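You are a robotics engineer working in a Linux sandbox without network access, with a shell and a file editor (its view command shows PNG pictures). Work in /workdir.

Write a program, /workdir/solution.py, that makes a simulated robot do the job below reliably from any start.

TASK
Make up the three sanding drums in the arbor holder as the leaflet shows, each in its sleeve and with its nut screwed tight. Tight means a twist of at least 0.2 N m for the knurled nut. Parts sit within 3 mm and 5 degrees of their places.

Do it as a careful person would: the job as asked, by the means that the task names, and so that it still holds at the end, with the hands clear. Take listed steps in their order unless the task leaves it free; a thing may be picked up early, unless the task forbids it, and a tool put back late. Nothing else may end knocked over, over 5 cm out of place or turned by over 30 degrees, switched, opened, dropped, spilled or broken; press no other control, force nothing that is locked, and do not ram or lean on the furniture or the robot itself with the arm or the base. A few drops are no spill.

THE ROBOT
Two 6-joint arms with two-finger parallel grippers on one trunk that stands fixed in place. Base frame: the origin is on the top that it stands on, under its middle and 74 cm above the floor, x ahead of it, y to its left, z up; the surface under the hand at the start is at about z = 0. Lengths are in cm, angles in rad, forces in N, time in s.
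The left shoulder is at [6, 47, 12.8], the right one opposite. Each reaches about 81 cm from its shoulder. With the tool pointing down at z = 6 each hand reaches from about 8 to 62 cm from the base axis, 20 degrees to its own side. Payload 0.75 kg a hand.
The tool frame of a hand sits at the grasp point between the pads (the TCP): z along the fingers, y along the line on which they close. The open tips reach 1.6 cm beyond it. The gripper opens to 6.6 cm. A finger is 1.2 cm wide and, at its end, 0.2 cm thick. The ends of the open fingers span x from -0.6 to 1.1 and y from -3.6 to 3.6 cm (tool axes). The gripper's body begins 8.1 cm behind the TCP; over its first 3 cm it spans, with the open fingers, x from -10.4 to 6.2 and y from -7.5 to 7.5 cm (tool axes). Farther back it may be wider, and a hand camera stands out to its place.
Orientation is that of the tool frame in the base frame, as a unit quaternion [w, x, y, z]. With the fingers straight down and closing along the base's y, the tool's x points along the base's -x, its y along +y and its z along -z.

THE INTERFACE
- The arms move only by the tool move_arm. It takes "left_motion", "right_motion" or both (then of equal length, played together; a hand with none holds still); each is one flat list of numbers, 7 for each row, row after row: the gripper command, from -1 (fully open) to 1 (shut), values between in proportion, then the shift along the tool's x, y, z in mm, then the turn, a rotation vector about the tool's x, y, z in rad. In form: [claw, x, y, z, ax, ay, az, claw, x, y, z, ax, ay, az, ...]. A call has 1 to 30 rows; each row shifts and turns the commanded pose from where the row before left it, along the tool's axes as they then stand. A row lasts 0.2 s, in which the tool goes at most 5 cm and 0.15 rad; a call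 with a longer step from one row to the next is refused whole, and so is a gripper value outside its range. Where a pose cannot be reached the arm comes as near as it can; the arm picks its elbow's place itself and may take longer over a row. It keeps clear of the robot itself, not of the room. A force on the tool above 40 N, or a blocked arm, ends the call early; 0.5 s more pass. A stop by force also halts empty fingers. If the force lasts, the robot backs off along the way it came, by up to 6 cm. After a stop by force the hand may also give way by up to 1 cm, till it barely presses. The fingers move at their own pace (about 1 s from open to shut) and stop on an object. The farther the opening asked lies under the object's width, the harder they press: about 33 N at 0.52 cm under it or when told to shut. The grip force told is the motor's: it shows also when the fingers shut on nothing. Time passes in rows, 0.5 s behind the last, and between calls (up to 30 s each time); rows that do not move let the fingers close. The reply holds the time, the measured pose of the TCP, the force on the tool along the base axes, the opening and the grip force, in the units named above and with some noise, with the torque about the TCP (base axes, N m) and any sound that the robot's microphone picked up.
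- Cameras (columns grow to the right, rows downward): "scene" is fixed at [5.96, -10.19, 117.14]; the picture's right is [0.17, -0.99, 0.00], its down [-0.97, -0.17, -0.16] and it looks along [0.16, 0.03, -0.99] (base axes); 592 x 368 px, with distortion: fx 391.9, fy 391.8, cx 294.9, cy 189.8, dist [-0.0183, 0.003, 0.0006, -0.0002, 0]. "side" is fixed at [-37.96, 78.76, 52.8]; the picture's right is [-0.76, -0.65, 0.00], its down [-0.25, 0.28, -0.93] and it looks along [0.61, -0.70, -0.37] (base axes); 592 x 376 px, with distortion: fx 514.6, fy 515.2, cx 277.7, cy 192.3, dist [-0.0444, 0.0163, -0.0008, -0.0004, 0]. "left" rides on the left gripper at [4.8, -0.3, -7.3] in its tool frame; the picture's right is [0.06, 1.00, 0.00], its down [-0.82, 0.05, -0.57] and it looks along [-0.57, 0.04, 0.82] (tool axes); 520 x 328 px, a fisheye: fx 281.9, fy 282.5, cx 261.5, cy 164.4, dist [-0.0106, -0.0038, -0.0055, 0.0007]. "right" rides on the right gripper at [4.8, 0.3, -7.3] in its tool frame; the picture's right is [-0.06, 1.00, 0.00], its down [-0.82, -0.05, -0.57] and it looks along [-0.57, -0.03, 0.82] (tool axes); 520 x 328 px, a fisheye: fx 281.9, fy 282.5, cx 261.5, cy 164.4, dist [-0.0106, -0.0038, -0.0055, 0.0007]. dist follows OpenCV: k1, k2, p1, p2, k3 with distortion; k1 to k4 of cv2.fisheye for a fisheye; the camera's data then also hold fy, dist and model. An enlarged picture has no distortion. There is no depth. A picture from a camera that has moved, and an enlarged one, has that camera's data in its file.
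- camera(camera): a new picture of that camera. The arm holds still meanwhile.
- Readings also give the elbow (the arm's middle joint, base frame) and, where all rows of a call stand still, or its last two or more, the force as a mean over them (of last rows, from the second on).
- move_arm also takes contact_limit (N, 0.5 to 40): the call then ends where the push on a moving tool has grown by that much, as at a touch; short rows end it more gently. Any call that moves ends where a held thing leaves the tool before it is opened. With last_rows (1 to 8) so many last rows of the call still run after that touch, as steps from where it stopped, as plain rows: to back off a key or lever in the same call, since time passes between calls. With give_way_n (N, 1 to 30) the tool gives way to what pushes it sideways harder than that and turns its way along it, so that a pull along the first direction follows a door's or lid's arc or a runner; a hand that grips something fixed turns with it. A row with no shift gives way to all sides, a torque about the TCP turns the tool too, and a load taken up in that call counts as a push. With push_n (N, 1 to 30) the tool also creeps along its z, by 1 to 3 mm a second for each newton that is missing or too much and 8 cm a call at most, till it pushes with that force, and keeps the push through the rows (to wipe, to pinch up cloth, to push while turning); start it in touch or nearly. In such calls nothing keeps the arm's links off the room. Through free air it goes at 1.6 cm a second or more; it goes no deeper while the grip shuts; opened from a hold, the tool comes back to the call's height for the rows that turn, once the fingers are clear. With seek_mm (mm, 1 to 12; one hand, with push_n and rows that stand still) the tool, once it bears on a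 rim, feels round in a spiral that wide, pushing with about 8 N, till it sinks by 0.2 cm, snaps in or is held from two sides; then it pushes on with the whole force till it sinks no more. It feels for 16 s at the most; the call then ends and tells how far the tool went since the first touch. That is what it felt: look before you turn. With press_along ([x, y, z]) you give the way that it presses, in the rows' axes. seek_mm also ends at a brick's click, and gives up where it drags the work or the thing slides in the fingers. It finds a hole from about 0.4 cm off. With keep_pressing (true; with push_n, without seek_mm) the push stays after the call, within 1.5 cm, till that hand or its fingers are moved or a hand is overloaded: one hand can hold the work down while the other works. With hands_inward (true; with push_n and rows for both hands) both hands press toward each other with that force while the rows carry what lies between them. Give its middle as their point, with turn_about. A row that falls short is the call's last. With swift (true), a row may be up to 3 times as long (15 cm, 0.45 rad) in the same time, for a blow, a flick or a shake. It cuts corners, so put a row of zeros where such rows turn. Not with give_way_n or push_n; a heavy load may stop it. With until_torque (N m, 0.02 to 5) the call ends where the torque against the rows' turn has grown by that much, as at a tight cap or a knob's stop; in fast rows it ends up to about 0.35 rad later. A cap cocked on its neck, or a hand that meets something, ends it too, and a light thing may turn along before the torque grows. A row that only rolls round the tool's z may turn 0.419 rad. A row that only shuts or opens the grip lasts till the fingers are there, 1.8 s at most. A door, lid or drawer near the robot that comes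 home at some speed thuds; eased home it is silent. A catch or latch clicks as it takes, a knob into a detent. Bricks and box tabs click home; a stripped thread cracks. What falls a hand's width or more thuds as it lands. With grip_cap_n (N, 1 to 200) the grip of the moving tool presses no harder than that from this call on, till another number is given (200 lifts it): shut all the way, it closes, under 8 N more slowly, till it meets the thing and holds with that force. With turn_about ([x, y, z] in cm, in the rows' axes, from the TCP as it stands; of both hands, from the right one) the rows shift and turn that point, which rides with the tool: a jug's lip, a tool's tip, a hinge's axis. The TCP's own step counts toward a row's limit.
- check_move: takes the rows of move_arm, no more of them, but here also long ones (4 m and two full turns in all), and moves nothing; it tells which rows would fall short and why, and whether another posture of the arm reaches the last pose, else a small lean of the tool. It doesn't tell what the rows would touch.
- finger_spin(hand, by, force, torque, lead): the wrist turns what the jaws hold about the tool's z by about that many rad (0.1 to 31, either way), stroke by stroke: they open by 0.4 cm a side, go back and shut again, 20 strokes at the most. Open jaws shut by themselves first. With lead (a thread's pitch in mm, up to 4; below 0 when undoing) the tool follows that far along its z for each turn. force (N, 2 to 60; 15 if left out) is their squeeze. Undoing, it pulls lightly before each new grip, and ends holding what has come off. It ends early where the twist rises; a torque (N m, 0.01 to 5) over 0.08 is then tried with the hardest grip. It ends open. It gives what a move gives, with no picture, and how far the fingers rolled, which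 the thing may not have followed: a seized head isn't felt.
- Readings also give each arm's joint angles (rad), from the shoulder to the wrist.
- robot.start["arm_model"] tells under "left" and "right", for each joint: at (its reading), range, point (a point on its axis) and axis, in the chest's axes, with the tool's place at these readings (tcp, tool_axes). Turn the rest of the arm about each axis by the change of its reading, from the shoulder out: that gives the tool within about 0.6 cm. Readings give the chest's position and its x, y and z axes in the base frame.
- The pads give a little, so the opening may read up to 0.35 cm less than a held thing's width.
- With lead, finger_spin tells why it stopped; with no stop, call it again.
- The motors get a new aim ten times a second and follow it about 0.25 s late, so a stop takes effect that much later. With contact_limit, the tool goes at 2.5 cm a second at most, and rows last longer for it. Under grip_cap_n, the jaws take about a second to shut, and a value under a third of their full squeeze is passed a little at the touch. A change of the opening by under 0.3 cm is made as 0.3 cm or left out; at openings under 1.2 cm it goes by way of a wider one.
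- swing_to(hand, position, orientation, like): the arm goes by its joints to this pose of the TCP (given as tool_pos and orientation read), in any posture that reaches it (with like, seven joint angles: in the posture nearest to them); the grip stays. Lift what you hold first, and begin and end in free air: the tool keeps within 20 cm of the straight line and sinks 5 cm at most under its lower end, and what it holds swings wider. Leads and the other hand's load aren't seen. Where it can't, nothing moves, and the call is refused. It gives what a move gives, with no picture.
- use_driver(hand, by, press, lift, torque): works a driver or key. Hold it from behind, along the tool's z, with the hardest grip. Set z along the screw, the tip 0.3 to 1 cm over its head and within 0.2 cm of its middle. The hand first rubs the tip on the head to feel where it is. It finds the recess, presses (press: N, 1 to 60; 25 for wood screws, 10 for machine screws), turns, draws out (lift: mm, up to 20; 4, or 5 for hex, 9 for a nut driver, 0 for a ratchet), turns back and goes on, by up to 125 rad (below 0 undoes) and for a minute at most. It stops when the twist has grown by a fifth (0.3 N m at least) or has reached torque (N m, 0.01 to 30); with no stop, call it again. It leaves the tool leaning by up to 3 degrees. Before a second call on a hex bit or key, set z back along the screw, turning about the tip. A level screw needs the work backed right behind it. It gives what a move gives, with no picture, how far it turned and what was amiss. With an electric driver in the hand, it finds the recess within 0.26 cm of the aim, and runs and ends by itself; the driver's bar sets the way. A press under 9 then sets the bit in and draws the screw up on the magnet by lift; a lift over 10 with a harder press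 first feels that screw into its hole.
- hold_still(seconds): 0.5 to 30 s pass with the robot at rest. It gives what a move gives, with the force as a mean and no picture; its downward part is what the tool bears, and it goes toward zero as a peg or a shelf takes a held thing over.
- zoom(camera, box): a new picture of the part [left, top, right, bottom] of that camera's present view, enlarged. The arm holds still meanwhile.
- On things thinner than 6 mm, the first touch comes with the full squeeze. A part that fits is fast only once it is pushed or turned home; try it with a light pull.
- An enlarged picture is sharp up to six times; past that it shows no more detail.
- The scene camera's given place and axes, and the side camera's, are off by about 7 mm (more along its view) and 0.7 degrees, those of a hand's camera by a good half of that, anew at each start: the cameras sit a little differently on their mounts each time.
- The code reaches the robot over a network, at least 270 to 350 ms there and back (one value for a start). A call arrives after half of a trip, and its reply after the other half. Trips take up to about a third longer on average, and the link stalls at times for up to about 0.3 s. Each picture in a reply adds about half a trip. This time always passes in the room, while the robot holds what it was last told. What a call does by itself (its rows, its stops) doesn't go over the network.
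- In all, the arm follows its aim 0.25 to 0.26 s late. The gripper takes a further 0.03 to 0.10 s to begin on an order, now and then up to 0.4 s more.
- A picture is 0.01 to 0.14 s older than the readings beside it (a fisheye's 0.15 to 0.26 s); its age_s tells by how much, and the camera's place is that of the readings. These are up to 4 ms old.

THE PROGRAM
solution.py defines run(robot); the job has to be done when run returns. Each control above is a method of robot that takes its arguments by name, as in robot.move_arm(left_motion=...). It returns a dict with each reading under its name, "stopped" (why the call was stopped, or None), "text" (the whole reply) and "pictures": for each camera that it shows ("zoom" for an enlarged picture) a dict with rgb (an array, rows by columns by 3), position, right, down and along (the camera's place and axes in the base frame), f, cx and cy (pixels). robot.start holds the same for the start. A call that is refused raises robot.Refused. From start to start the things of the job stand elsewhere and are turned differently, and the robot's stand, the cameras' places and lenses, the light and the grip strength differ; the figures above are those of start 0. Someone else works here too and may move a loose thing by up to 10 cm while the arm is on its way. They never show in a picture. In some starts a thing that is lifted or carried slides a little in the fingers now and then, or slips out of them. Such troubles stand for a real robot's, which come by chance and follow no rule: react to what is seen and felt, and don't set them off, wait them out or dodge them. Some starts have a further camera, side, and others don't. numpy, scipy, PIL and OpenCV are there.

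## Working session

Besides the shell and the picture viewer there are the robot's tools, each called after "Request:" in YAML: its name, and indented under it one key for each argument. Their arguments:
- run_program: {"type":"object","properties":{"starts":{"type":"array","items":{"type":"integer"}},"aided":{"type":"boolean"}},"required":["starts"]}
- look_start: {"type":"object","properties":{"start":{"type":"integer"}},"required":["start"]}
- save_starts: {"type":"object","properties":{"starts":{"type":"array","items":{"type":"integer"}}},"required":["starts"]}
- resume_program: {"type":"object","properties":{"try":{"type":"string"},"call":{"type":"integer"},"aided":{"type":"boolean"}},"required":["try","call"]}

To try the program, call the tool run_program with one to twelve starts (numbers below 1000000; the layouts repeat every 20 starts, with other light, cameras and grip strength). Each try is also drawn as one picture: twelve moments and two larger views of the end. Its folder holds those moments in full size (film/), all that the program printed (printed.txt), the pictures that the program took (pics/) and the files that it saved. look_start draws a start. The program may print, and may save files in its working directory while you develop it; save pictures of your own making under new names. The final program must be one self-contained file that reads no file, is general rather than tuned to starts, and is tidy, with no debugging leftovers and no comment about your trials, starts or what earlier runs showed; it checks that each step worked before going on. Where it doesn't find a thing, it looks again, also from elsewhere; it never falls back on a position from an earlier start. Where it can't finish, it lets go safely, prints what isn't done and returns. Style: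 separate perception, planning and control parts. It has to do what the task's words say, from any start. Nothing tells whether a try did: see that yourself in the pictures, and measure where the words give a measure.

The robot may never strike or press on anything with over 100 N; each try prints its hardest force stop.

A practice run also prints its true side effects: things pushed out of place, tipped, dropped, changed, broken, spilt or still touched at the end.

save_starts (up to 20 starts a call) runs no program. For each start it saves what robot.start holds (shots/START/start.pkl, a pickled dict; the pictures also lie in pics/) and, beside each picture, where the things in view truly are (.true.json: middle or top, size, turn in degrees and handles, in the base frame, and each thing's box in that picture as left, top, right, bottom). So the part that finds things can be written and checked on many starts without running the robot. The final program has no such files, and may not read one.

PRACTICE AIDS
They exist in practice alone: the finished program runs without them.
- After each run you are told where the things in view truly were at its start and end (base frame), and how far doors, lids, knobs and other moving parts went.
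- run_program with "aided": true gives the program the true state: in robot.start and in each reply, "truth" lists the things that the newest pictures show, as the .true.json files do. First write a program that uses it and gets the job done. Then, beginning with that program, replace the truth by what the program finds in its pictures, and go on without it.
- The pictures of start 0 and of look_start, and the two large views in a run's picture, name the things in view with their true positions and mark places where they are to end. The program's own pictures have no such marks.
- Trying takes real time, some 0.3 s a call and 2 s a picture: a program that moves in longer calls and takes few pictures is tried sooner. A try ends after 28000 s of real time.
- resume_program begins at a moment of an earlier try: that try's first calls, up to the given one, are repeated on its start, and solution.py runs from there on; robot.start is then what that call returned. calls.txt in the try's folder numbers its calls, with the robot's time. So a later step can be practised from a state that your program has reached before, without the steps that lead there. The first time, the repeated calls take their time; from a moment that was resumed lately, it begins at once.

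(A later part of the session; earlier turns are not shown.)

```bash
cd /workdir && cat src/f_plan.py
```

```text
# ======================================================================================
# Planning: grasps and ways
# ======================================================================================

@dataclass(frozen=True)
class Grip:
    """A way to hold a part."""
    height: float       # of the grasp point over the part's foot
    pad: tuple          # the grasp point in the tool frame
    pitch: float        # of the tool while the part is upright
    dislike: float = 0.0

    def tool(self, stance, yaw):
        """The tool's pose that holds a part which has this pose."""
        axes = hand_down(0.0, self.pitch)
        return turned_to(stance, yaw) @ Pose(UP * self.height - axes @ self.pad, axes)

    def headroom(self, shape, stance):
        """How far the part's top is over the grasp point."""
        return stance.outer(shape.surface)[:, 2].max() - stance.outer(UP * self.height)[2]


@dataclass(frozen=True)
class Handling:
    """How a kind of part is taken."""
    width: float        # room left beside the part by each open finger
    force: float        # of the grip, N
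    grips: tuple        # for an upright part, the best first


def ranked_grips(height, pad, pitches, lean=0.0):
    return tuple(Grip(height + lean * abs(math.sin(pitch)), pad, pitch, 0.25 * rank)
                 for rank, pitch in enumerate(pitches))


def turning_grips(shape):
    """Grips with the fingertips, at all pitches, for a part that has to be turned over."""
    return [Grip(shape.height / 2, (0.28, 0, 1.3), float(pitch)) for pitch in span(math.pi, math.pi / 60)[1:]]


HANDLING = {
    'arbor': Handling(1.0, 40, ranked_grips(5.9, (0.28, 0, 0.5), (0.35, 0.5, 0.2, 0.65))),
    'drum': Handling(0.9, 10, ranked_grips(3.4, (0.28, 0, 0.5), (0.2, 0.35, 0.05, 0.5, 0.65, -0.15))),
    'sleeve': Handling(0.9, 6, ranked_grips(3.2, (0.28, 0, 0.5), (0.2, 0.35, 0.05, 0.5, 0.65, -0.15))),
    'nut': Handling(0.8, 20, ranked_grips(0.3, (0.25, 0, 1.6), (0.0, 0.2, 0.4, 0.6, -0.2), 0.55)),
}
SCREWING_GRIP = HANDLING['nut'].grips[0]
YAW_OFFSETS = np.radians([0, 20, -20, 40, -40, 60, -60, 85, -85, 110, -110, 140, -140])
GRIPPER_BODY = np.concatenate([block_points(*block) for block in GRIPPER_BLOCKS])
FINE_FINGER = np.array([[np.interp(-z, -FINGER[:, 0], column) for column in FINGER.T]
                        for z in np.linspace(FINGER[0, 0], FINGER[-1, 0], 12)])


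def grasp_width(part):
    return 2 * float(np.interp(0.6 * part.shape.height, part.shape.heights, part.shape.radii))


def opening_for(part):
    return min(FULL_GAP, grasp_width(part) + 2 * HANDLING[part.kind].width)


class Planner:
    """Finds poses and ways for one arm that keep clear of what is on the bench."""

    def __init__(self, calibration, bench):
        self.calibration, self.linkage, self.bench = calibration, calibration.linkage, bench
        self.base = flat_pose(*self.linkage.shoulder[:2])

    def bearing(self, point):
        return math.atan2(point[1] - self.base.p[1], point[0] - self.base.p[0])

    def joints(self, tool):
        """The joints for a tool pose, or None if it needs an awkward posture."""
        q = self.calibration.joints(tool)
        if q is None:
            return None
        low, high = self.linkage.limits.T
        handy = 0.45 < q[2] < 2.75 and abs(q[3]) < 1.3 and q[4] > 0.4 and q[1] > -0.95
        return q if handy and np.all((q > low + 0.1) & (q < high - 0.1)) else None

    def room(self, tool, gap, without=(), load=None):
        """The least distance of the hand and its load from anything, less a safety margin."""
        fingers = np.concatenate([finger_points(gap, side, FINE_FINGER) for side in (-1, 1)])
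        local = np.concatenate([fingers, GRIPPER_BODY] + ([] if load is None else [load]))
        margins = np.interp(-local[:, 2], (0, 8), (0.3, 1.2))
        points = tool.outer(local)
        least = 5 * np.min(points[:, 2] - margins + 0.22)
        for shape, pose in self.bench.solids(without) + [(ARM_BASE, self.base)]:
            if shape.distance(pose.inner(tool.p)) < 30:
                least = min(least, np.min(shape.distance(pose.inner(points)) - margins))
        return least

    def cost(self, tool, rise, gap, without):
        """How awkward it is to come straight down to a pose from this far above; None if it can't be."""
        if tool.R[2, 2] > -0.45:
            return None
        postures = [self.joints(tool.raised(height)) for height in (0, rise)]
        if any(q is None for q in postures):
            return None
        room = min(self.room(tool.raised(height), gap, without) for height in np.linspace(0, rise, 3))
        if room < 0:
            return None
        stretch = max(0.0, 0.9 - postures[1][2]) + max(0.0, postures[0][2] - 2.4)
        return 1.5 * max(0.0, 1.0 - room) + 1.5 * stretch + 0.5 * abs(postures[0][3])

    def yaw_offsets(self, stance):
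        """The turns from the arm's bearing at which a part can be held; across its axis, if it lies."""
        x, y, z = stance.R[:, 2]
        heading = math.atan2(y, x) - self.bearing(stance.p)
        return YAW_OFFSETS if abs(z) > 0.7 else sorted((wrap(heading), wrap(heading + math.pi)), key=abs)

    def approaches(self, part, stance, grip, rise, without, leeway=0.0):
        """The (cost, yaw) at which the part can be held at a pose, the best first.

        With a leeway, the hand must be free to turn so far to either side.
        """
        found = []
        for offset in self.yaw_offsets(stance):
            if found and 0.3 * abs(offset) > min(found)[0] + 0.3:
                break
            yaw = self.bearing(stance.p) + offset
            costs = [self.cost(grip.tool(stance, yaw + turn), rise, opening_for(part), without)
                     for turn in {-leeway, 0.0, leeway}]
            if None not in costs:
                found.append((np.mean(costs) + 0.3 * abs(offset), yaw))
        return sorted(found)

    def pickups(self, part, grip, stance):
        return self.approaches(part, stance, grip, grip.headroom(part.shape, stance) + 3.0, [part])

    def placings(self, part, grip, berth):
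        if not berth.size:
            return self.pickups(part, grip, berth.pose)
        if part.kind == 'nut' and grip is not SCREWING_GRIP:
            return []
        return self.approaches(part, berth.pose, grip, berth.depth + 1.2,
                               [part, *self.bench.stack(berth.size).values()], 0.55 if part.kind == 'arbor' else 0.0)

    def lifted(self, q, height):
        """The joints with the tool at least so high, drawn in as far as that needs."""
        tool = self.calibration.tool(q)
        inward = -rot_z(self.bearing(tool.p))[:, 0]
        for back in range(0, 16, 2):
            raised = self.joints(tool.raised(max(0.0, height - tool.p[2])).shifted(inward * back))
            if raised is not None:
                return raised
        return q

    def folded(self, bearing, reach=27):
        """The joints with the hand high and drawn in, fingers down, at a bearing from the shoulder."""
        place = self.linkage.shoulder + rot_z(bearing) @ (reach, 0, 12)
        return self.linkage.joints(Pose(place, hand_down(bearing)))

    def way(self, start, goal, gap, without=(), load=None):
        """Joint waypoints from start to goal: the lowest way that keeps a good distance, or None."""
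        def room(q):
            return self.room(self.calibration.tool(q), gap, without, load)

        def shortfall(waypoints):
            worst = 0.0
            for a, b in zip([start, *waypoints], waypoints):
                for q in np.linspace(a, b, int(np.abs((b - a) * (50, 50, 45, 22, 22, 10)).max() / 1.5) + 2):
                    place = self.calibration.tool(q).p
                    wanted = min(2.0, *(r - 0.3 + 0.2 * np.linalg.norm(place - p) for p, r in ends))
                    worst = max(worst, wanted - room(q))
            return worst

        ends = [(self.calibration.tool(q).p, room(q)) for q in (start, goal)]
        levels = (16, 19, 22) if self.bench.missing() else (10, 13, 16, 19, 22)
        ways = [[self.lifted(start, z), self.lifted(goal, z), goal] for z in levels]
        detours = [[self.folded(start[0]), self.folded(goal[0])]]
        detours += [[self.folded((start[0] + goal[0]) / 2 + turn, reach)]
                    for turn in (0, 0.3, -0.3, 0.6, -0.6) for reach in (27, 36, 45)]
        ways += [[self.lifted(start, 20), *detour, self.lifted(goal, 20), goal] for detour in detours]
        shortfalls = []
        for waypoints in ways:
            shortfalls.append(shortfall(waypoints))
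            if shortfalls[-1] <= 0:
                break
        return ways[int(np.argmin(shortfalls))] if min(shortfalls) < 1.5 else None

    def viewpoint(self, target, yaw, pitch, distance):
        """The tool's pose that has the target in the clear part of its camera's view."""
        axes = hand_down(yaw, pitch)
        return Pose(target - axes @ (self.calibration.mount.p + distance * np.array([-0.34, 0, 0.94])), axes)

    def lookout(self, target, turn=0.0):
        """A posture that shows a place on the table from well above, turned aside if it can be; or None."""
        offsets = sorted(span(1.4, 0.7), key=lambda offset: abs(abs(offset) - turn))
        for distance, pitch, offset in itertools.product((26, 22), (0.0, -0.3, 0.3, 0.6), offsets):
            tool = self.viewpoint(target, self.bearing(target) + offset, pitch, distance)
            q = self.joints(tool)
            if q is not None and self.room(tool, FULL_GAP) > 2.5:
                return q
        return None

    def calibration_views(self):
        """Postures that show the holder from many sides, the plainest first."""
        views = []
        for offset, pitch, y, distance in itertools.product((0, 0.6, -0.6, 1.3, -1.3), (0.2, -0.15, 0.55),
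                                                            (0, 6, -6), (26, 21)):
            target = self.bench.holder.outer((0, y, HOLDER_TOP))
            tool = self.viewpoint(target, self.bearing(target) + offset, pitch, distance)
            q = self.joints(tool)
            if q is not None and self.room(tool, FULL_GAP) > 3.0:
                views.append(q)
        return views


@dataclass
class Errand:
    """One carry of a part by one arm to a berth, where the hand will have a yaw."""
    cost: float
    side: str
    part: Part
    grip: Grip
    berth: Berth
    yaw: float


def cheapest(errands):
    return min(filter(None, errands), key=lambda errand: errand.cost, default=None)


def takings(planners, part, stance, grips):
    """The (cost, side, grip) with which the part can be taken from a pose; dearer where that went wrong."""
    ways = []
    for side, grip in itertools.product(planners, grips):
        pickups = planners[side].pickups(part, grip, stance)
        if pickups:
            ways.append((pickups[0][0] + grip.dislike + 0.6 * part.mishaps.count((side, grip)), side, grip))
    return ways


def errand_to(planners, part, ways, berth):
    """The best carry to a berth that begins in one of these ways, or None."""
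    errands = []
    for cost, side, grip in ways:
        placings = planners[side].placings(part, grip, berth)
        if placings:
            errands.append(Errand(cost + placings[0][0], side, part, grip, berth, placings[0][1]))
    return cheapest(errands)


def free_spots(bench, part):
    """Places between the arms where a part can stand well apart from all else, the roomiest first."""
    spots = np.array([(x, y, 0.0) for x in range(10, 50, 3) for y in range(-30, 31, 3)])
    room = bench.clearance(spots + UP, [part])
    merit = np.minimum(room, 8) - 0.15 * np.abs(spots[:, 1]) - 0.1 * spots[:, 0]
    return [spots[k] for k in np.argsort(-merit) if room[k] > part.shape.radius + 2.5]


def relay(planners, part, ways, berths, onward):
    """A carry to one of the berths, from which onward() knows the next carry; or None."""
    errands = []
    for berth in berths if ways else ():
        errand = errand_to(planners, part, ways, berth)
        sequel = errand and onward(berth.pose)
        if sequel:
            errands.append(replace(errand, cost=errand.cost + sequel.cost + 2.5))
        if len(errands) >= 4:
            break
    return cheapest(errands)


def fitting_errand(planners, bench, part, size):
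    """The next carry of an upright part towards its seat: straight there, or first to a handier spot."""
    grips, berth = HANDLING[part.kind].grips, bench.berth(part.kind, size)

    def direct(stance):
        return errand_to(planners, part, takings(planners, part, stance, grips), berth)

    errand = direct(part.pose)
    if part.kind == 'arbor' or (errand and errand.cost < 3.0):
        return errand
    spots = [Berth(Pose(spot)) for spot in free_spots(bench, part)]
    return cheapest((errand, relay(planners, part, takings(planners, part, part.pose, grips), spots, direct)))


def righting_errand(planners, bench, part):
    """The next carry of a fallen part: to stand it up, or first to lay it where that can be done."""
    grips, spots = turning_grips(part.shape), free_spots(bench, part)[:60:4]
    upright = bench.free_slots(part) if part.kind == 'arbor' else [Berth(Pose(spot)) for spot in spots]

    def stand_up(stance):
        ways = takings(planners, part, stance, grips)
        return cheapest(errand_to(planners, part, ways, berth) for berth in upright)

    lying = [Berth(flat_pose(*spot, yaw) @ part.shape.lying()) for spot in spots for yaw in span(math.pi, math.pi / 4)[1:]]
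    return stand_up(part.pose) or relay(planners, part, takings(planners, part, part.pose, grips), lying, stand_up)


def choose_errand(planners, bench, kind):
    """The next carry of this kind of part: the easiest for the set that is hardest to serve; fallen parts last."""
    loose = [part for part in bench.parts if part.kind == kind and not part.fitted]
    options = [cheapest(fitting_errand(planners, bench, part, size)
                        for part in loose if part.size in ('', size) and not part.fallen)
               for size in bench.lacking(kind)]
    errand = (max(filter(None, options), key=lambda errand: (bool(errand.berth.size), errand.cost), default=None)
              or cheapest(righting_errand(planners, bench, part) for part in loose if part.fallen))
    if errand is None:
        raise Impasse(f'the arms have no way to take the {loose[0]}')
    return errand


def search_targets(bench, strays):
    """Places to look at: where something unknown shows or a part could sit, then all over the table."""
    lost = np.array([part.last_place for part in bench.missing()])
    berths = [berth.pose.p for part in bench.missing() for berth in bench.berths(part)]
    grid = [np.array([x, y, 0.0]) for x in range(2, 60, 11) for y in range(-48, 49, 12)]
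    targets = []
    for places in ([*strays, *berths], grid):
        for place in sorted(places, key=lambda place: np.linalg.norm((lost - place)[:, :2], axis=1).min()):
            if (bench.furniture[LEAFLET].inner(place)[0] < 5
                    and all(np.linalg.norm(place - target) > 3.5 for target in targets)):
                targets.append(place)
    return targets
```

```bash
cd /workdir && cat src/g_hand.py
```

```text
# ======================================================================================
# Control: one arm
# ======================================================================================

def droop(q):
    """How far the command lies from joints that stand at rest under the arm's weight."""
    return np.array([0, -0.017 - 0.017 * q[1], -0.006, 0, -0.004, 0])


def friction(q):
    """How much farther the command must lead each joint to keep it moving."""
    return np.array([0.005, 0.0098 + 0.008 * q[1], 0.009, 0.003, 0.003, 0.006])


def command_for(q, way=0.0):
    """The command that brings the joints to q when they come this way."""
    return q + droop(q) + friction(q) * np.tanh(way / 0.01)


class Hand:
    """Drives one arm.  'q' holds its joints as read, 'aim' as commanded."""

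    def __init__(self, robot, side, bench):
        self.robot, self.side, self.bench = robot, side, bench
        self.linkage = Linkage(robot.start, side)
        self.lens = Picture(robot.start['pictures'][side])
        self.note(robot.start)
        mount = self.linkage.tool(self.q).inverse() @ self.lens.given
        self.calibration = Calibration(self.linkage, mount)
        self.planner = Planner(self.calibration, bench)
        self.aim, self.adrift, self.claw = command_for(self.q), True, -1.0
        self.home = self.planner.folded(0.55 * np.sign(self.linkage.shoulder[1]))
        self.load, self.hold = None, None

    def note(self, reply):
        self.angles = reply[f'{self.side}_joint angles']
        self.q = self.linkage.read(self.angles, reply[f'{self.side}_tool_pos'])
        self.force = np.array(reply[f'{self.side}_contact_force'])
        self.twist = reply[f'{self.side}_wrist_torque'][2]
        self.gap = reply[f'{self.side}_finger_gap']
        self.stopped = bool(reply['stopped']) or 'out of reach' in reply['text']

    @property
    def pose(self):
        return self.calibration.tool(self.q)

    def rows_to(self, start, end, pace):
        """Rows along the straight way between two sets of joint angles."""
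        count = 1
        while True:
            poses = [self.linkage.tool(start + (end - start) * k / count) for k in range(count + 1)]
            steps = np.array([a.step_to(b) for a, b in zip(poses, poses[1:])])
            excess = max(np.linalg.norm(steps[:, :3], axis=1).max() / pace,
                         np.linalg.norm(steps[:, 3:], axis=1).max() / 0.13)
            if excess <= 1:
                return [[self.claw, *(step[:3] * 10), *step[3:]] for step in steps]
            count = max(count + 1, int(count * excess))

    def send(self, rows, **options):
        """Plays rows; False if they were stopped or fell short."""
        for first in range(0, len(rows), 30):
            motion = {f'{self.side}_motion': np.ravel(rows[first:first + 30]).tolist()}
            self.note(self.robot.move_arm(**motion, **options))
            if self.stopped:
                self.aim, self.adrift = command_for(self.q), True
                return False
        return True

    def drive(self, aims, pace=3.5, **options):
        """Commands the joints through the aims, at a pace in cm per row."""
        rows = []
        for aim in aims:
            rows += self.rows_to(self.aim, aim, pace)
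            self.aim = aim
        return self.send(rows, **options)

    def anchor(self):
        """Makes sure, in free air, that the robot's commanded pose is the one kept here."""
        tool = self.linkage.tool(self.aim)
        quaternion = np.roll(Rotation.from_matrix(tool.R).as_quat(), 1)
        try:
            self.note(self.robot.swing_to(hand=self.side, position=tool.p.tolist(),
                                          orientation=quaternion.tolist(), like=list(self.angles)))
            self.adrift = self.stopped
        except self.robot.Refused:
            self.adrift = True

    def fold(self):
        """Draws the hand in from where it starts and swings it out of the way."""
        self.drive([command_for(self.planner.folded(self.q[0])), command_for(self.home)])
        self.anchor()

    def travel_by_joints(self, goal, without=()):
        load = self.load and self.hold.outer(self.load.shape.surface)
        waypoints = self.planner.way(self.q, goal, self.gap, [self.load, *without], load)
        if waypoints is None:
            raise Trouble(f'no clear way for the {self.side} arm')
        if self.adrift:
            self.anchor()
        aims = [command_for(b, 0.7 * (b - a)) for a, b in zip([self.q, *waypoints], waypoints)]
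        if not self.drive(aims, 2.5 if self.load else 4.0):
            raise Trouble(f'the {self.side} arm was stopped on its way')

    def travel(self, tool, without=()):
        self.travel_by_joints(self.joints(tool), without)

    def park(self):
        if np.abs(self.q - self.home).max() > 0.1:
            self.travel_by_joints(self.home)
            self.anchor()

    def joints(self, tool):
        q = self.calibration.joints(tool)
        if q is None:
            raise Trouble(f'a pose is beyond the {self.side} arm')
        return q

    def slack(self, way, share=1.0):
        """The command's lead over the joints at rest, with the friction taken up for a move this way."""
        slack, sign = self.aim - command_for(self.q), np.sign(way)
        lacking = np.maximum(0.0, share * friction(self.q) - sign * slack)
        return slack + sign * lacking * np.clip(np.abs(way) / 0.002 - 0.5, 0, 1)

    def glide(self, end, pace=1.0):
        """Moves straight to a pose, with all joints breaking loose together."""
        start = self.pose
        count = int(np.linalg.norm(end.p - start.p) / 1.5) + 1
        path = [self.q] + [self.joints(start.towards(end, (k + 1) / count)) for k in range(count)]
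        slack = self.slack(path[1] - path[0])
        if not self.drive([command_for(q) + slack for q in path], pace):
            raise Trouble(f'the {self.side} arm was stopped')

    def rise(self, height):
        """Goes straight up by this height, or as far as the arm reaches."""
        for step in np.arange(height, 0, -0.5):
            if self.calibration.joints(self.pose.raised(step + 1.0)) is not None:
                return self.glide(self.pose.raised(step))

    def withdraw(self):
        """Lets go and comes up out of the work."""
        if np.abs(self.q - self.home).max() > 0.1:
            self.relax()
            if self.claw == 1:
                self.set_fingers(self.gap + 1.8)
            self.load = self.hold = None
            self.rise(13.5 - self.pose.p[2])
            self.anchor()

    def nudge(self, way, pace=0.5):
        """Moves the joints by a little."""
        if not self.drive([command_for(self.q + way) + self.slack(way, 0.7)], pace):
            raise Trouble(f'the {self.side} arm was stopped')

    def lean(self, shift):
        """Presses on what the hand holds, by aiming so far beyond where it is."""
        self.nudge(self.joints(self.pose.shifted(shift)) - self.q)

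    def roll(self, angle):
        """Turns the last joint alone."""
        count = int(abs(angle) / 0.4) + 1
        self.aim = self.aim + np.eye(6)[5] * angle
        self.send([[self.claw, 0, 0, 0, 0, 0, angle / count]] * count)

    def relax(self):
        """Takes back the command to where the arm stands."""
        self.drive([command_for(self.q)])

    def miss(self, tool, tip):
        """How far a point of the tool is from where a pose would put it."""
        return self.pose.outer(tip) - tool.outer(tip)

    def settle(self, tool, tip, across, along=0.2, rounds=10):
        """Corrects the command until the tip is within these distances, across and along the vertical."""
        for _ in range(rounds):
            miss = self.miss(tool, tip)
            if np.linalg.norm(miss[:2]) < across and abs(miss[2]) < along:
                break
            error = self.joints(tool) - self.q
            self.nudge(error - np.clip(0.3 * error, -0.003, 0.003), 1.0)
        trace('  settle', _, self.miss(tool, tip) * 10)
        if np.linalg.norm(self.miss(tool, tip)) > along + 0.5:
            raise Trouble(f'the {self.side} hand does not get to its place')

    def set_fingers(self, gap, force=200):
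        self.claw = 1 - 2 * min(gap, FULL_GAP) / FULL_GAP
        self.send([[self.claw, 0, 0, 0, 0, 0, 0]] * (3 if gap == 0 else 1), grip_cap_n=force)

    def develop(self, shot, without):
        """A picture of the hand's camera, with its true pose and what blocks its view."""
        picture = Picture(shot)
        picture.joints = self.calibration.joints_of(picture)
        picture.tool = self.calibration.tool(picture.joints)
        picture.pose = self.calibration.camera(picture.joints)
        picture.screens = [(Hull(finger_points(self.gap, side, FINGER[:4])), picture.tool) for side in (-1, 1)]
        for part in self.bench.parts:
            pose = picture.tool @ self.hold if part is self.load else part.pose
            if pose and part not in without and np.linalg.norm(pose.p - picture.pose.p) < 40:
                picture.screens.append((part.shape, pose))
        return picture

    def glance(self, without=()):
        return self.develop(self.robot.camera(camera=self.side)['pictures'][self.side], without)

    def sees(self, point):
        """Whether a point lies in the camera's field of view."""
        self.lens.pose = self.calibration.camera(self.q)
        return self.lens.holds(self.lens.project(point))

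    def look(self, points, margin, without=()):
        """An enlarged picture of some points and a margin (cm) round them."""
        self.lens.pose = self.calibration.camera(self.q)
        box = self.lens.box_round(points, margin * self.lens.scale_at(points).max())
        return self.develop(self.robot.zoom(camera=self.side, box=box)['pictures']['zoom'], without)

    def look_at(self, part, margin, pose=None):
        return self.look((pose or part.pose).outer(part.shape.surface), margin, [part])

    def sight_holder(self):
        """Improves the calibration by one more view of the holder."""
        picture, holder = self.glance(), self.bench.holder
        spread = self.calibration.spread_of(picture.joints, holder) + np.diag([0.03] * 3 + [0.002] * 3) ** 2
        doubt = math.sqrt(np.trace(spread[:3, :3]) + 100 * np.trace(spread[3:, 3:]))
        reaches = [r for r in (3, 2, 1.2, 0.7, 0.4, 0.2) if r < 3 * doubt] + [0.15, 0.05, 0.05]
        fit = fit_shape([picture], HOLDER, holder, spread, reaches)
        trace('  holder', doubt, holder.step_to(fit.pose) * [10, 10, 10, 57, 57, 57], fit.found, fit.expected)
        draw('holder', picture, [(HOLDER, fit.pose)])
        if fit.found > 40 and fit.support > 0.5:
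            self.calibration.add_view(picture.joints, holder, fit)

    def calibrate(self):
        """Views the holder from the postures about which least is known."""
        views = self.planner.calibration_views()

        def doubt(q):
            spread = self.calibration.spread_of(q, self.bench.holder)
            return np.linalg.slogdet(spread + np.diag([0.02] * 3 + [0.001] * 3) ** 2)[1]

        while views and len(self.calibration.views) < 10:
            order = [doubt(q) for q in views] if self.calibration.views else [0]
            view = views.pop(int(np.argmax(order)))
            if self.planner.way(self.q, view, self.gap):
                self.travel_by_joints(view)
                self.sight_holder()
        trace('calibration', self.side, self.calibration.values[:3], np.degrees(self.calibration.values[3:12]), self.calibration.values[12:15], 'sd', np.sqrt(np.diag(self.calibration.covariance))[12:15] * 10)
        if len(self.calibration.views) < 6:
            raise Trouble(f'the {self.side} camera does not make out the holder')
```

```bash
cd /workdir && cat src/h_job.py
```

```text
# ======================================================================================
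# Control: looking for things
# ======================================================================================

class Lookout:
    """Takes the pictures that show what stands on the table."""

    def __init__(self, robot, bench, hands):
        self.robot, self.bench, self.hands = robot, bench, hands
        self.correction = 0.0

    def overhead(self, box=None):
        """A picture of the scene camera, whole or enlarged."""
        if box is None:
            picture = Picture(self.robot.camera(camera='scene')['pictures']['scene'])
        else:
            picture = Picture(self.robot.zoom(camera='scene', box=box)['pictures']['zoom'])
        picture.pose = picture.given.raised(self.correction)
        return picture

    def tiles(self):
        return (self.overhead(box) for box in tile_boxes(self.overhead()))

    def measure(self, scene, block, guess, height_doubt):
        """The pose of a block that was roughly found, or None if it isn't there."""
        if guess is None:
            return None
        picture = self.overhead(scene.box_round(guess.outer(block_points(block.low, block.high)), 15))
        fit = locate_block(picture, block, guess, height_doubt)
        trace('block', fit.pose, fit.found, fit.expected)
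        draw('block', picture, [(block, fit.pose)])
        return fit.pose if fit.support > 0.4 else None

    def survey(self):
        """Finds the holder, which also tells the height of the table, then all else."""
        scene = self.overhead()
        holder = self.measure(scene, HOLDER, find_furniture(scene)[0], 2.0)
        if holder is None:
            raise Trouble('the holder does not show')
        self.correction -= holder.p[2]
        scene.pose = scene.given.raised(self.correction)
        _, rack, leaflet = find_furniture(scene)
        rack = self.measure(scene, RACK, rack, 0.01)
        if rack is None or leaflet is None:
            raise Trouble('the rack or the leaflet does not show')
        self.bench.furnish(holder.raised(-holder.p[2]), rack, leaflet)
        note_sightings([sighting for picture in self.tiles() for sighting in standing_sightings(picture, self.bench)],
                       self.bench)

    def inspect(self, target, turn):
        """Looks for the missing parts round one place, with the nearer hand that can."""
        for hand in sorted(self.hands, key=lambda hand: np.linalg.norm(hand.linkage.shoulder - target)):
            posture = hand.planner.lookout(target + UP, turn)
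            if posture is not None:
                make_way(self.hands, hand)
                hand.travel_by_joints(posture)
                picture = hand.look(target + block_points((-8, -8, 0), (8, 8, 6), 8), 1.0)
                note_berthed(picture, self.bench)
                note_sightings(standing_sightings(picture, self.bench) + resting_sightings(picture, self.bench),
                               self.bench)
                draw('search', picture, [(p.shape, p.pose) for p in self.bench.parts if p.pose])
                return

    def search(self):
        """Finds the missing parts with the hands' cameras; failing that, it looks again from aside."""
        for turn in (0.0, 0.9):
            make_way(self.hands, None)
            strays = [spot for picture in self.tiles() for spot in stray_spots(picture, self.bench)]
            trace('strays', np.array(strays).reshape(-1, 3)[:, :2].round().tolist())
            for target in search_targets(self.bench, strays):
                self.inspect(target, turn)
                if not self.bench.missing():
                    return
        raise Impasse(f'the {self.bench.missing()[0]} is nowhere to be seen')


def make_way(hands, worker):
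    """Parks all hands but the one that is to work."""
    for hand in hands:
        if hand is not worker:
            hand.park()


# ======================================================================================
# Control: taking and fitting a part
# ======================================================================================

WRIST_REACH = 2.6


class Carry:
    """Takes one part with one hand and puts it in a berth."""

    AIM_OFFSETS = [UP * 0] * 2 + [rot_z(0.4 * math.pi * k) @ (0.22, 0, 0) for k in range(5)]

    def __init__(self, hand, part, grip):
        self.hand, self.planner, self.bench = hand, hand.planner, hand.bench
        self.part, self.grip = part, grip
        self.origin, self.origin_yaw = None, None
        self.turn_scores = np.zeros(len(SHANK_TURNS))

    def sight(self, reach):
        """Finds the part anew with the hand's camera; a fallen one, if the leaning hand has it in view."""
        part = self.part
        middle = Pose(part.pose.outer(part.shape.middle))
        if part.fallen and not self.hand.sees(middle.p):
            return
        picture = self.hand.look_at(part, reach + 0.5)
        if part.fallen:
            guesses = [middle @ Pose(R=rot_z(turn)) @ middle.inverse() @ part.pose for turn in span(0.3, 0.1)]
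            fit = locate_resting(picture, part.shape, guesses, reach)
        else:
            fit = locate_standing(picture, part.shape, part.pose, reach, 0.3)
        trace('sight', part, fit.pose, 'moved', fit.pose.p - part.pose.p, fit.found, fit.expected)
        draw('sight', picture, [(part.shape, fit.pose)])
        if fit.support < 0.5:
            part.lose(middle.p)
            raise Trouble(f'the {part} is not where it was')
        self.bench.note(part, fit.pose)
        if part.fitted:
            raise Trouble(f'the {part} has slid home by itself')

    def pick(self):
        hand, part, grip = self.hand, self.part, self.grip
        yaw = self.planner.pickups(part, grip, part.pose)[0][1]
        rise = grip.headroom(part.shape, part.pose) + 2.5

        def grasp():
            return grip.tool(part.pose, yaw)

        lookout = self.planner.lookout(part.pose.p) if part.fallen else None
        if lookout is not None:
            hand.travel_by_joints(lookout)
            self.sight(1.5)
        hand.travel(grasp().raised(max(rise + 1, 6.5 - grip.height)))
        hand.set_fingers(opening_for(part))
        self.sight(2.0)
        hand.settle(grasp().raised(rise), grip.pad, 0.15, 0.5)
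        self.sight(0.6)
        hand.glide(grasp().raised(0.3))
        hand.settle(grasp(), grip.pad, 0.1, 0.15)
        hand.set_fingers(0, HANDLING[part.kind].force)
        trace('gap', hand.gap, 'width', grasp_width(part))
        if not self.holding():
            part.lose(part.pose.p)
            raise Trouble(f'the fingers missed the {part}')
        self.origin, self.origin_yaw = Berth(part.pose, self.bench.depth_of(part)), yaw
        stance = hand.pose.inverse() @ part.pose
        hand.load, hand.hold = part, Pose(stance.p * (1, 0, 1), rot_y(math.atan2(stance.R[0, 2], stance.R[2, 2])))
        hand.rise(max(3.0, self.origin.depth + 2.0))
        self.check_hold()

    def holding(self):
        return abs(self.hand.gap - grasp_width(self.part) + 0.1) < 0.45

    def check_hold(self):
        """Measures how the part sits in the fingers, and how an arbor's hexagon is turned."""
        hand, part, views = self.hand, self.part, []
        if not self.holding():
            raise Trouble(f'the {part} has left the fingers')
        shape = Squashed(part.shape, (hand.gap + 0.075) / grasp_width(part)) if part.kind == 'drum' else part.shape
        for width, margin in ((1.0, 1.1), (3.0, 2.8)):
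            picture = hand.look_at(part, margin, hand.pose @ hand.hold)
            fit = locate_held(picture, shape, picture.tool @ hand.hold, hand.hold.inner(FINGERTIPS)[2], width)
            views.append((certainty(picture, shape, fit, 0.4), picture, fit.pose))
            trace('hold', part, (picture.tool @ hand.hold).step_to(fit.pose) * [10, 10, 10, 57, 57, 57], fit.found, fit.expected, views[-1][0], 'gap', hand.gap)
            draw('hold', picture, [(shape, fit.pose)])
            if views[-1][0] > (0.78 if part.kind == 'arbor' else 0.66):
                break
        sureness, picture, pose = max(views, key=lambda view: view[0])
        if sureness < 0.45:
            raise Trouble(f'the {part} is not in the fingers as it should be')
        hand.hold = picture.tool.inverse() @ pose
        if part.kind == 'arbor' and pose.p[2] > HOLDER_TOP:
            self.turn_scores = 0.5 * self.turn_scores + shank_scores(picture, pose)
            trace('   turn', math.degrees(SHANK_TURNS[self.turn_scores.argmax()]), self.turn_scores.max(), np.median(self.turn_scores))

    def tool_for(self, berth, yaw):
        """The tool's pose that puts the part in a berth, at a yaw or, for a hexagonal hole, near it."""
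        if self.part.kind == 'arbor' and berth.size:
            yaw += wrap(berth.pose.yaw - yaw - SHANK_TURNS[self.turn_scores.argmax()], math.pi / 3)
        return turned_to(berth.pose, yaw) @ self.hand.hold.inverse()

    def lower(self, goal, depth, unloaded):
        """Lowers the part until it is seated, bears on something or has gone far against a drag.

        Until it has entered its berth it is steered; from then on, the berth guides it.
        """
        hand, tip = self.hand, self.hand.hold.p
        heights, dragged = [], 0.0
        for _ in range(60):
            miss = hand.miss(goal, tip)
            height, push = miss[2], hand.force[2] - unloaded
            trace('   lower', miss * 10 - (0, 0, depth * 10), 'F', hand.force)
            dragged += heights[-1] - height if heights and push > 4 else 0.0
            heights.append(height)
            stuck = len(heights) > 3 and heights[-4] - height < 0.08
            astray = np.linalg.norm(miss[:2]) > 0.45
            if push > (3.2 if stuck or astray else 8.0) or dragged > 0.8 or height < -0.25:
                return
            here = goal.raised(height)
            guided = height < depth - 0.4
            step = 0.8 if guided and height > 1.0 and push < 4 else 0.25
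            way = hand.joints(here.raised(-step)) - hand.joints(here)
            if not guided and push < 4:
                way += 0.6 * (hand.joints(here) - hand.q)
            hand.nudge(way)

    def line_up(self, berth, yaw):
        """Brings the part to just over its berth."""
        hand = self.hand
        hand.travel(self.tool_for(berth, yaw).raised(berth.depth + 2.0))
        self.check_hold()
        if berth.size:
            hand.sight_holder()
        goal = self.tool_for(berth, yaw)
        hand.settle(goal.raised(berth.depth + 1.6), hand.hold.p, 0.15, 0.4)
        hand.glide(goal.raised(berth.depth + 0.7))

    def push_home(self, berth, yaw):
        """Lowers the part into its berth, also if it slides in the fingers; gives the height that is left."""
        hand = self.hand
        unloaded = hand.force[2]
        for _ in range(4):
            self.lower(self.tool_for(berth, yaw), berth.depth, unloaded)
            self.check_hold()
            left = berth.height_of(hand.pose @ hand.hold)
            trace('left', left)
            if not SEAT_PLAY < left < berth.depth - 0.3:
                break
        return left

    def put(self, berth, yaw):
        """Gets the part into its berth; a sleeve, at least so far that it slides on by its weight."""
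        enough = berth.depth - 1.6 if self.part.kind == 'sleeve' and berth.size else SEAT_PLAY
        for offset in self.AIM_OFFSETS:
            aim = replace(berth, pose=berth.pose.shifted(offset))
            self.line_up(aim, yaw)
            left = self.push_home(aim, yaw)
            if left < enough:
                return
            trace('MISSED', left)
            draw('missed', self.hand.look_at(self.part, 2.5, self.hand.pose @ self.hand.hold), [])
            self.hand.rise(berth.depth + 2.5 - left)
        raise Trouble(f'the {self.part} does not go in')

    def release(self):
        hand, part = self.hand, self.part
        hand.relax()
        self.bench.note(part, hand.pose @ hand.hold)
        hand.load = hand.hold = None
        hand.set_fingers(opening_for(part))
        hand.rise(self.grip.headroom(part.shape, part.pose) + 3.5)

    def check_seat(self, berth):
        part = self.part
        picture = self.hand.look(np.r_[berth.pose.outer(part.shape.surface), part.pose.outer(part.shape.surface)],
                                 1.0, [part])
        fit = locate_in_berth(picture, part.shape, berth)
        trace('seated', part, berth.pose.step_to(fit.pose) * [10, 10, 10, 57, 57, 57], fit.found, fit.expected)
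        draw('seated', picture, [(part.shape, fit.pose)])
        part.lose(berth.pose.p)
        if certainty(picture, part.shape, fit, 0.4) > 0.55:
            self.bench.note(part, fit.pose)
        if not part.fitted:
            raise Trouble(f'the {part} is not on its seat')

    def deliver(self, berth, yaw):
        hand, part = self.hand, self.part
        turning = part.fallen
        self.put(berth, yaw)
        if part.kind == 'nut' and berth.size:
            hand.set_fingers(0)
            hand.roll(WRIST_REACH - hand.aim[5])
        self.release()
        if berth.size:
            self.check_seat(berth)
        elif turning:
            part.lose(berth.pose.p)
        else:
            part.pose = berth.pose
            self.sight(0.8)

    def give_back(self):
        """Takes the part back to where it stood, however it now sits in the fingers."""
        hand, origin = self.hand, self.origin
        self.part.pose = hand.pose @ hand.hold
        hand.relax()
        hand.rise(self.bench.depth_of(self.part) + 2.0)
        goal = self.tool_for(origin, self.origin_yaw)
        hand.travel(goal.raised(origin.depth + 3.0))
        hand.glide(goal.raised(origin.depth + 2.0))
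        self.lower(goal, origin.depth, hand.force[2])

    def abandon(self):
        """After a mishap, sets down a part that is still held: where it stood, or else on the spot."""
        hand, part = self.hand, self.part
        part.mishaps.append((hand.side, self.grip))
        if hand.load is None:
            return
        draw('trouble', hand.glance(), [])
        if self.holding():
            try:
                self.give_back()
            except Trouble:
                with suppress(Trouble):
                    self.lower(hand.pose.raised(-(hand.pose @ hand.hold).p[2]), 0.0, hand.force[2])
        part.lose((hand.pose @ hand.hold).p)


class Screwing:
    """Runs a nut down its thread by strokes of the wrist, and tightens it."""

    OPENING = 4.4
    SNUG, SEATED, ENOUGH, AMPLE = 0.11, 0.14, 0.21, 0.28    # twists, N m
    WRENCHINGS = ((0.6, 0.0, 0.2), (1.0, 0.15, 0.12))       # sideways push (cm), its bearing, step of the turn

    def __init__(self, hand, nut, yaw):
        self.hand, self.nut, self.yaw = hand, nut, yaw
        self.seat, self.pad = hand.bench.seat('nut', nut.size), SCREWING_GRIP.pad
        self.idle_twists, self.heights, self.resisted = [], [], False

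    def grasp(self, yaw):
        return SCREWING_GRIP.tool(Pose(self.nut.pose.p + UP * 0.08), yaw)

    def measure(self):
        """Finds the nut anew; gives its height over its seat."""
        hand, nut = self.hand, self.nut
        picture = hand.look_at(nut, 1.0)
        fit = locate_standing(picture, NUT, turned_to(nut.pose, 0), 0.25, 0.3, 0.02)
        trace('   nut', self.seat.inner(fit.pose.p) * 10, fit.pose.tilt, fit.support, 'tool', self.seat.inner(hand.pose.p) * 10, 'idle', hand.twist)
        draw('spun', picture, [(NUT, fit.pose)])
        if fit.support < 0.4:
            nut.lose(nut.pose.p)
            raise Trouble('a nut does not show on its arbor')
        nut.pose = fit.pose
        return self.seat.inner(nut.pose.p)[2]

    def wind_back(self):
        """Turns the open hand back, and feels the friction of the wrist itself."""
        hand = self.hand
        hand.roll(-WRIST_REACH - 0.15 - hand.aim[5])
        hand.roll(0.15)
        self.idle_twists.append(hand.twist)

    def come_down(self):
        hand = self.hand
        hand.travel(self.grasp(self.yaw).raised(3.5))
        hand.set_fingers(self.OPENING)
        self.wind_back()
        self.measure()
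        hand.settle(self.grasp(hand.pose.yaw).raised(2.0), self.pad, 0.17, 0.4)

    def take_hold(self):
        hand = self.hand
        hand.settle(self.grasp(hand.pose.yaw), self.pad, 0.17, 0.17)
        self.heights.append(self.measure())
        hand.set_fingers(0)
        if abs(hand.gap - 2 * NUT.radius + 0.1) > 0.35:
            raise Trouble(f'the fingers missed the {self.nut}')

    def let_go(self):
        """Opens the fingers and turns back; a hand that has slid aside goes up first."""
        hand = self.hand
        slid = self.sliding()
        hand.set_fingers(self.OPENING)
        hand.relax()
        if slid or self.sliding():
            hand.rise(3.5)
            self.come_down()
        else:
            self.wind_back()

    def sliding(self):
        return self.hand.adrift or abs(self.hand.pose.inner(self.nut.pose.p)[0] - self.pad[0]) > 0.55

    def turn(self, angle):
        """Turns the nut; gives the twist about its axis."""
        hand = self.hand
        hand.roll(angle)
        lever = (hand.pose.p - self.nut.pose.p) / 100
        twist = hand.twist - np.median(self.idle_twists) + np.cross(lever, hand.force)[2]
        trace('   roll', hand.q[5], 'twist', twist, 'F', hand.force, 'gap', hand.gap, hand.pose.inner(self.nut.pose.p))
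        return 0.0 if hand.stopped else twist

    def stroke(self):
        """One turn of the wrist, fast while the nut sinks and is well above its seat; True if it resists."""
        hand, twists = self.hand, [0.0, 0.0]
        hand.lean(-0.15 * UP)
        sinking = not self.resisted and (len(self.heights) < 3 or self.heights[-1] < self.heights[-2] - 0.04)
        free_end = hand.aim[5] + sinking * (self.heights[-1] - 0.22) / THREAD_LEAD * 2 * math.pi
        while hand.aim[5] < WRIST_REACH - 0.1 and not self.sliding():
            step = 0.15 if twists[-1] > self.SNUG else np.clip(free_end - hand.aim[5], 0.3, 1.9)
            twists.append(self.turn(min(step, WRIST_REACH - hand.aim[5])))
            if min(twists[-2:]) > self.SNUG:
                self.resisted = True
                return True
        return False

    def wrench(self, push, bearing, step):
        """Turns the seated nut hard; gives the twist that was reached.

        A sideways push keeps the arbor's hexagon from riding round in its hole.
        """
        hand, twists = self.hand, [0.0, 0.0]
        hand.lean(hand.pose.R @ rot_z(bearing) @ (0, push, 0) - 0.15 * UP)
        for _ in range(round(1.2 / step)):
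            if min(twists[-2:]) < 0.33 and not self.sliding():
                twists.append(self.turn(step))
        return max(twists)

    def run(self):
        """Screws until the twist was ample twice, or enough in two of many tries."""
        self.come_down()
        seated, twists = False, []
        for count in range(26):
            self.take_hold()
            if seated:
                twist = self.wrench(*self.WRENCHINGS[count % 2])
                seated = max([twist, *twists]) > self.ENOUGH or twist > self.SEATED
                twists = sorted([*twists, twist]) if seated else twists
            else:
                seated = self.stroke()
            if len(twists) >= 8 or (len(twists) >= 3 and twists[-2] > self.AMPLE):
                break
            self.let_go()
        self.hand.set_fingers(self.OPENING)
        self.hand.relax()
        self.hand.rise(4.5)
        trace('SCREWED', np.array(twists), np.array(self.heights[-3:]))
        if len(twists) < 2 or twists[-2] < self.ENOUGH or np.median(self.heights[-3:]) > 0.3:
            raise Trouble(f'the {self.nut} does not screw home')
        self.nut.tight = True


# ======================================================================================
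# Control: the job
# ======================================================================================

class Job:
    """Works through the leaflet's steps, and picks up again after a mishap."""

    PATIENCE = 14

    def __init__(self, robot):
        self.bench = Bench()
        self.hands = {side: Hand(robot, side, self.bench) for side in SIDES}
        self.planners = {side: hand.planner for side, hand in self.hands.items()}
        self.lookout = Lookout(robot, self.bench, list(self.hands.values()))
        self.ready = False

    def prepare(self):
        if not self.bench.furniture:
            for hand in self.hands.values():
                hand.fold()
            self.lookout.survey()
        for side in SIDES:
            self.worker(side).calibrate()
        feet = [hand.calibration.foot(hand.calibration.values).p for hand in self.hands.values()]
        self.bench.mast, self.ready = Pose(np.mean(feet, axis=0) * (1, 1, 0)), True

    def slack_nuts(self):
        """The fitted nuts that are not yet tight, those that gave the least trouble first."""
        return sorted((part for part in self.bench.parts if part.kind == 'nut' and part.fitted and not part.tight),
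                      key=lambda nut: len(nut.mishaps))

    def undone(self):
        return ([f'the {size} {kind} is not fitted' for kind in KINDS for size in self.bench.lacking(kind)]
                + [f'the {nut} is not tight' for nut in self.slack_nuts()])

    def worker(self, side):
        make_way(self.hands.values(), self.hands[side])
        return self.hands[side]

    def carry_out(self, errand):
        trace('=====', errand.part, errand.berth.size or errand.berth.pose, errand.side, errand.grip.pitch, errand.cost)
        carry = Carry(self.worker(errand.side), errand.part, errand.grip)
        try:
            carry.pick()
            carry.deliver(errand.berth, errand.yaw)
        except Trouble:
            carry.abandon()
            raise

    def tighten(self, nut):
        ways = [(cost + 0.6 * nut.mishaps.count(side), side, yaw) for side, planner in self.planners.items()
                for cost, yaw in planner.placings(nut, SCREWING_GRIP, self.bench.berth('nut', nut.size))]
        if not ways:
            raise Impasse(f'the {nut} is out of reach')
        _, side, yaw = min(ways)
        trace('===== tighten', nut, side)
        nut.mishaps.append(side)
        Screwing(self.worker(side), nut, yaw).run()

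    def step(self):
        """Does what is due next."""
        bench, slack = self.bench, self.slack_nuts()
        lacking = [kind for kind in KINDS if bench.lacking(kind)]
        if not self.ready:
            self.prepare()
        elif bench.missing():
            self.lookout.search()
        elif slack and not (lacking and slack[0].mishaps):
            self.tighten(slack[0])
        else:
            self.carry_out(choose_errand(self.planners, bench, lacking[0]))

    def withdraw(self):
        for hand in self.hands.values():
            with suppress(Trouble):
                hand.withdraw()

    def work(self):
        troubles = 0
        while self.undone():
            try:
                self.step()
            except Trouble as trouble:
                trace('TROUBLE', trouble)
                troubles += 1
                self.withdraw()
                if troubles > self.PATIENCE:
                    raise Impasse(trouble) from trouble

    def finish(self):
        """Takes both hands clear of the work."""
        for hand in self.hands.values():
            with suppress(Trouble):
                hand.park()


def run(robot):
    job = Job(robot)
    try:
        job.work()
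    except Impasse as impasse:
        print(f'Stopped: {impasse}.')
    job.finish()
    print('Not done: ' + ', '.join(job.undone()) if job.undone() else 'The three sanding drums are made up.')
```

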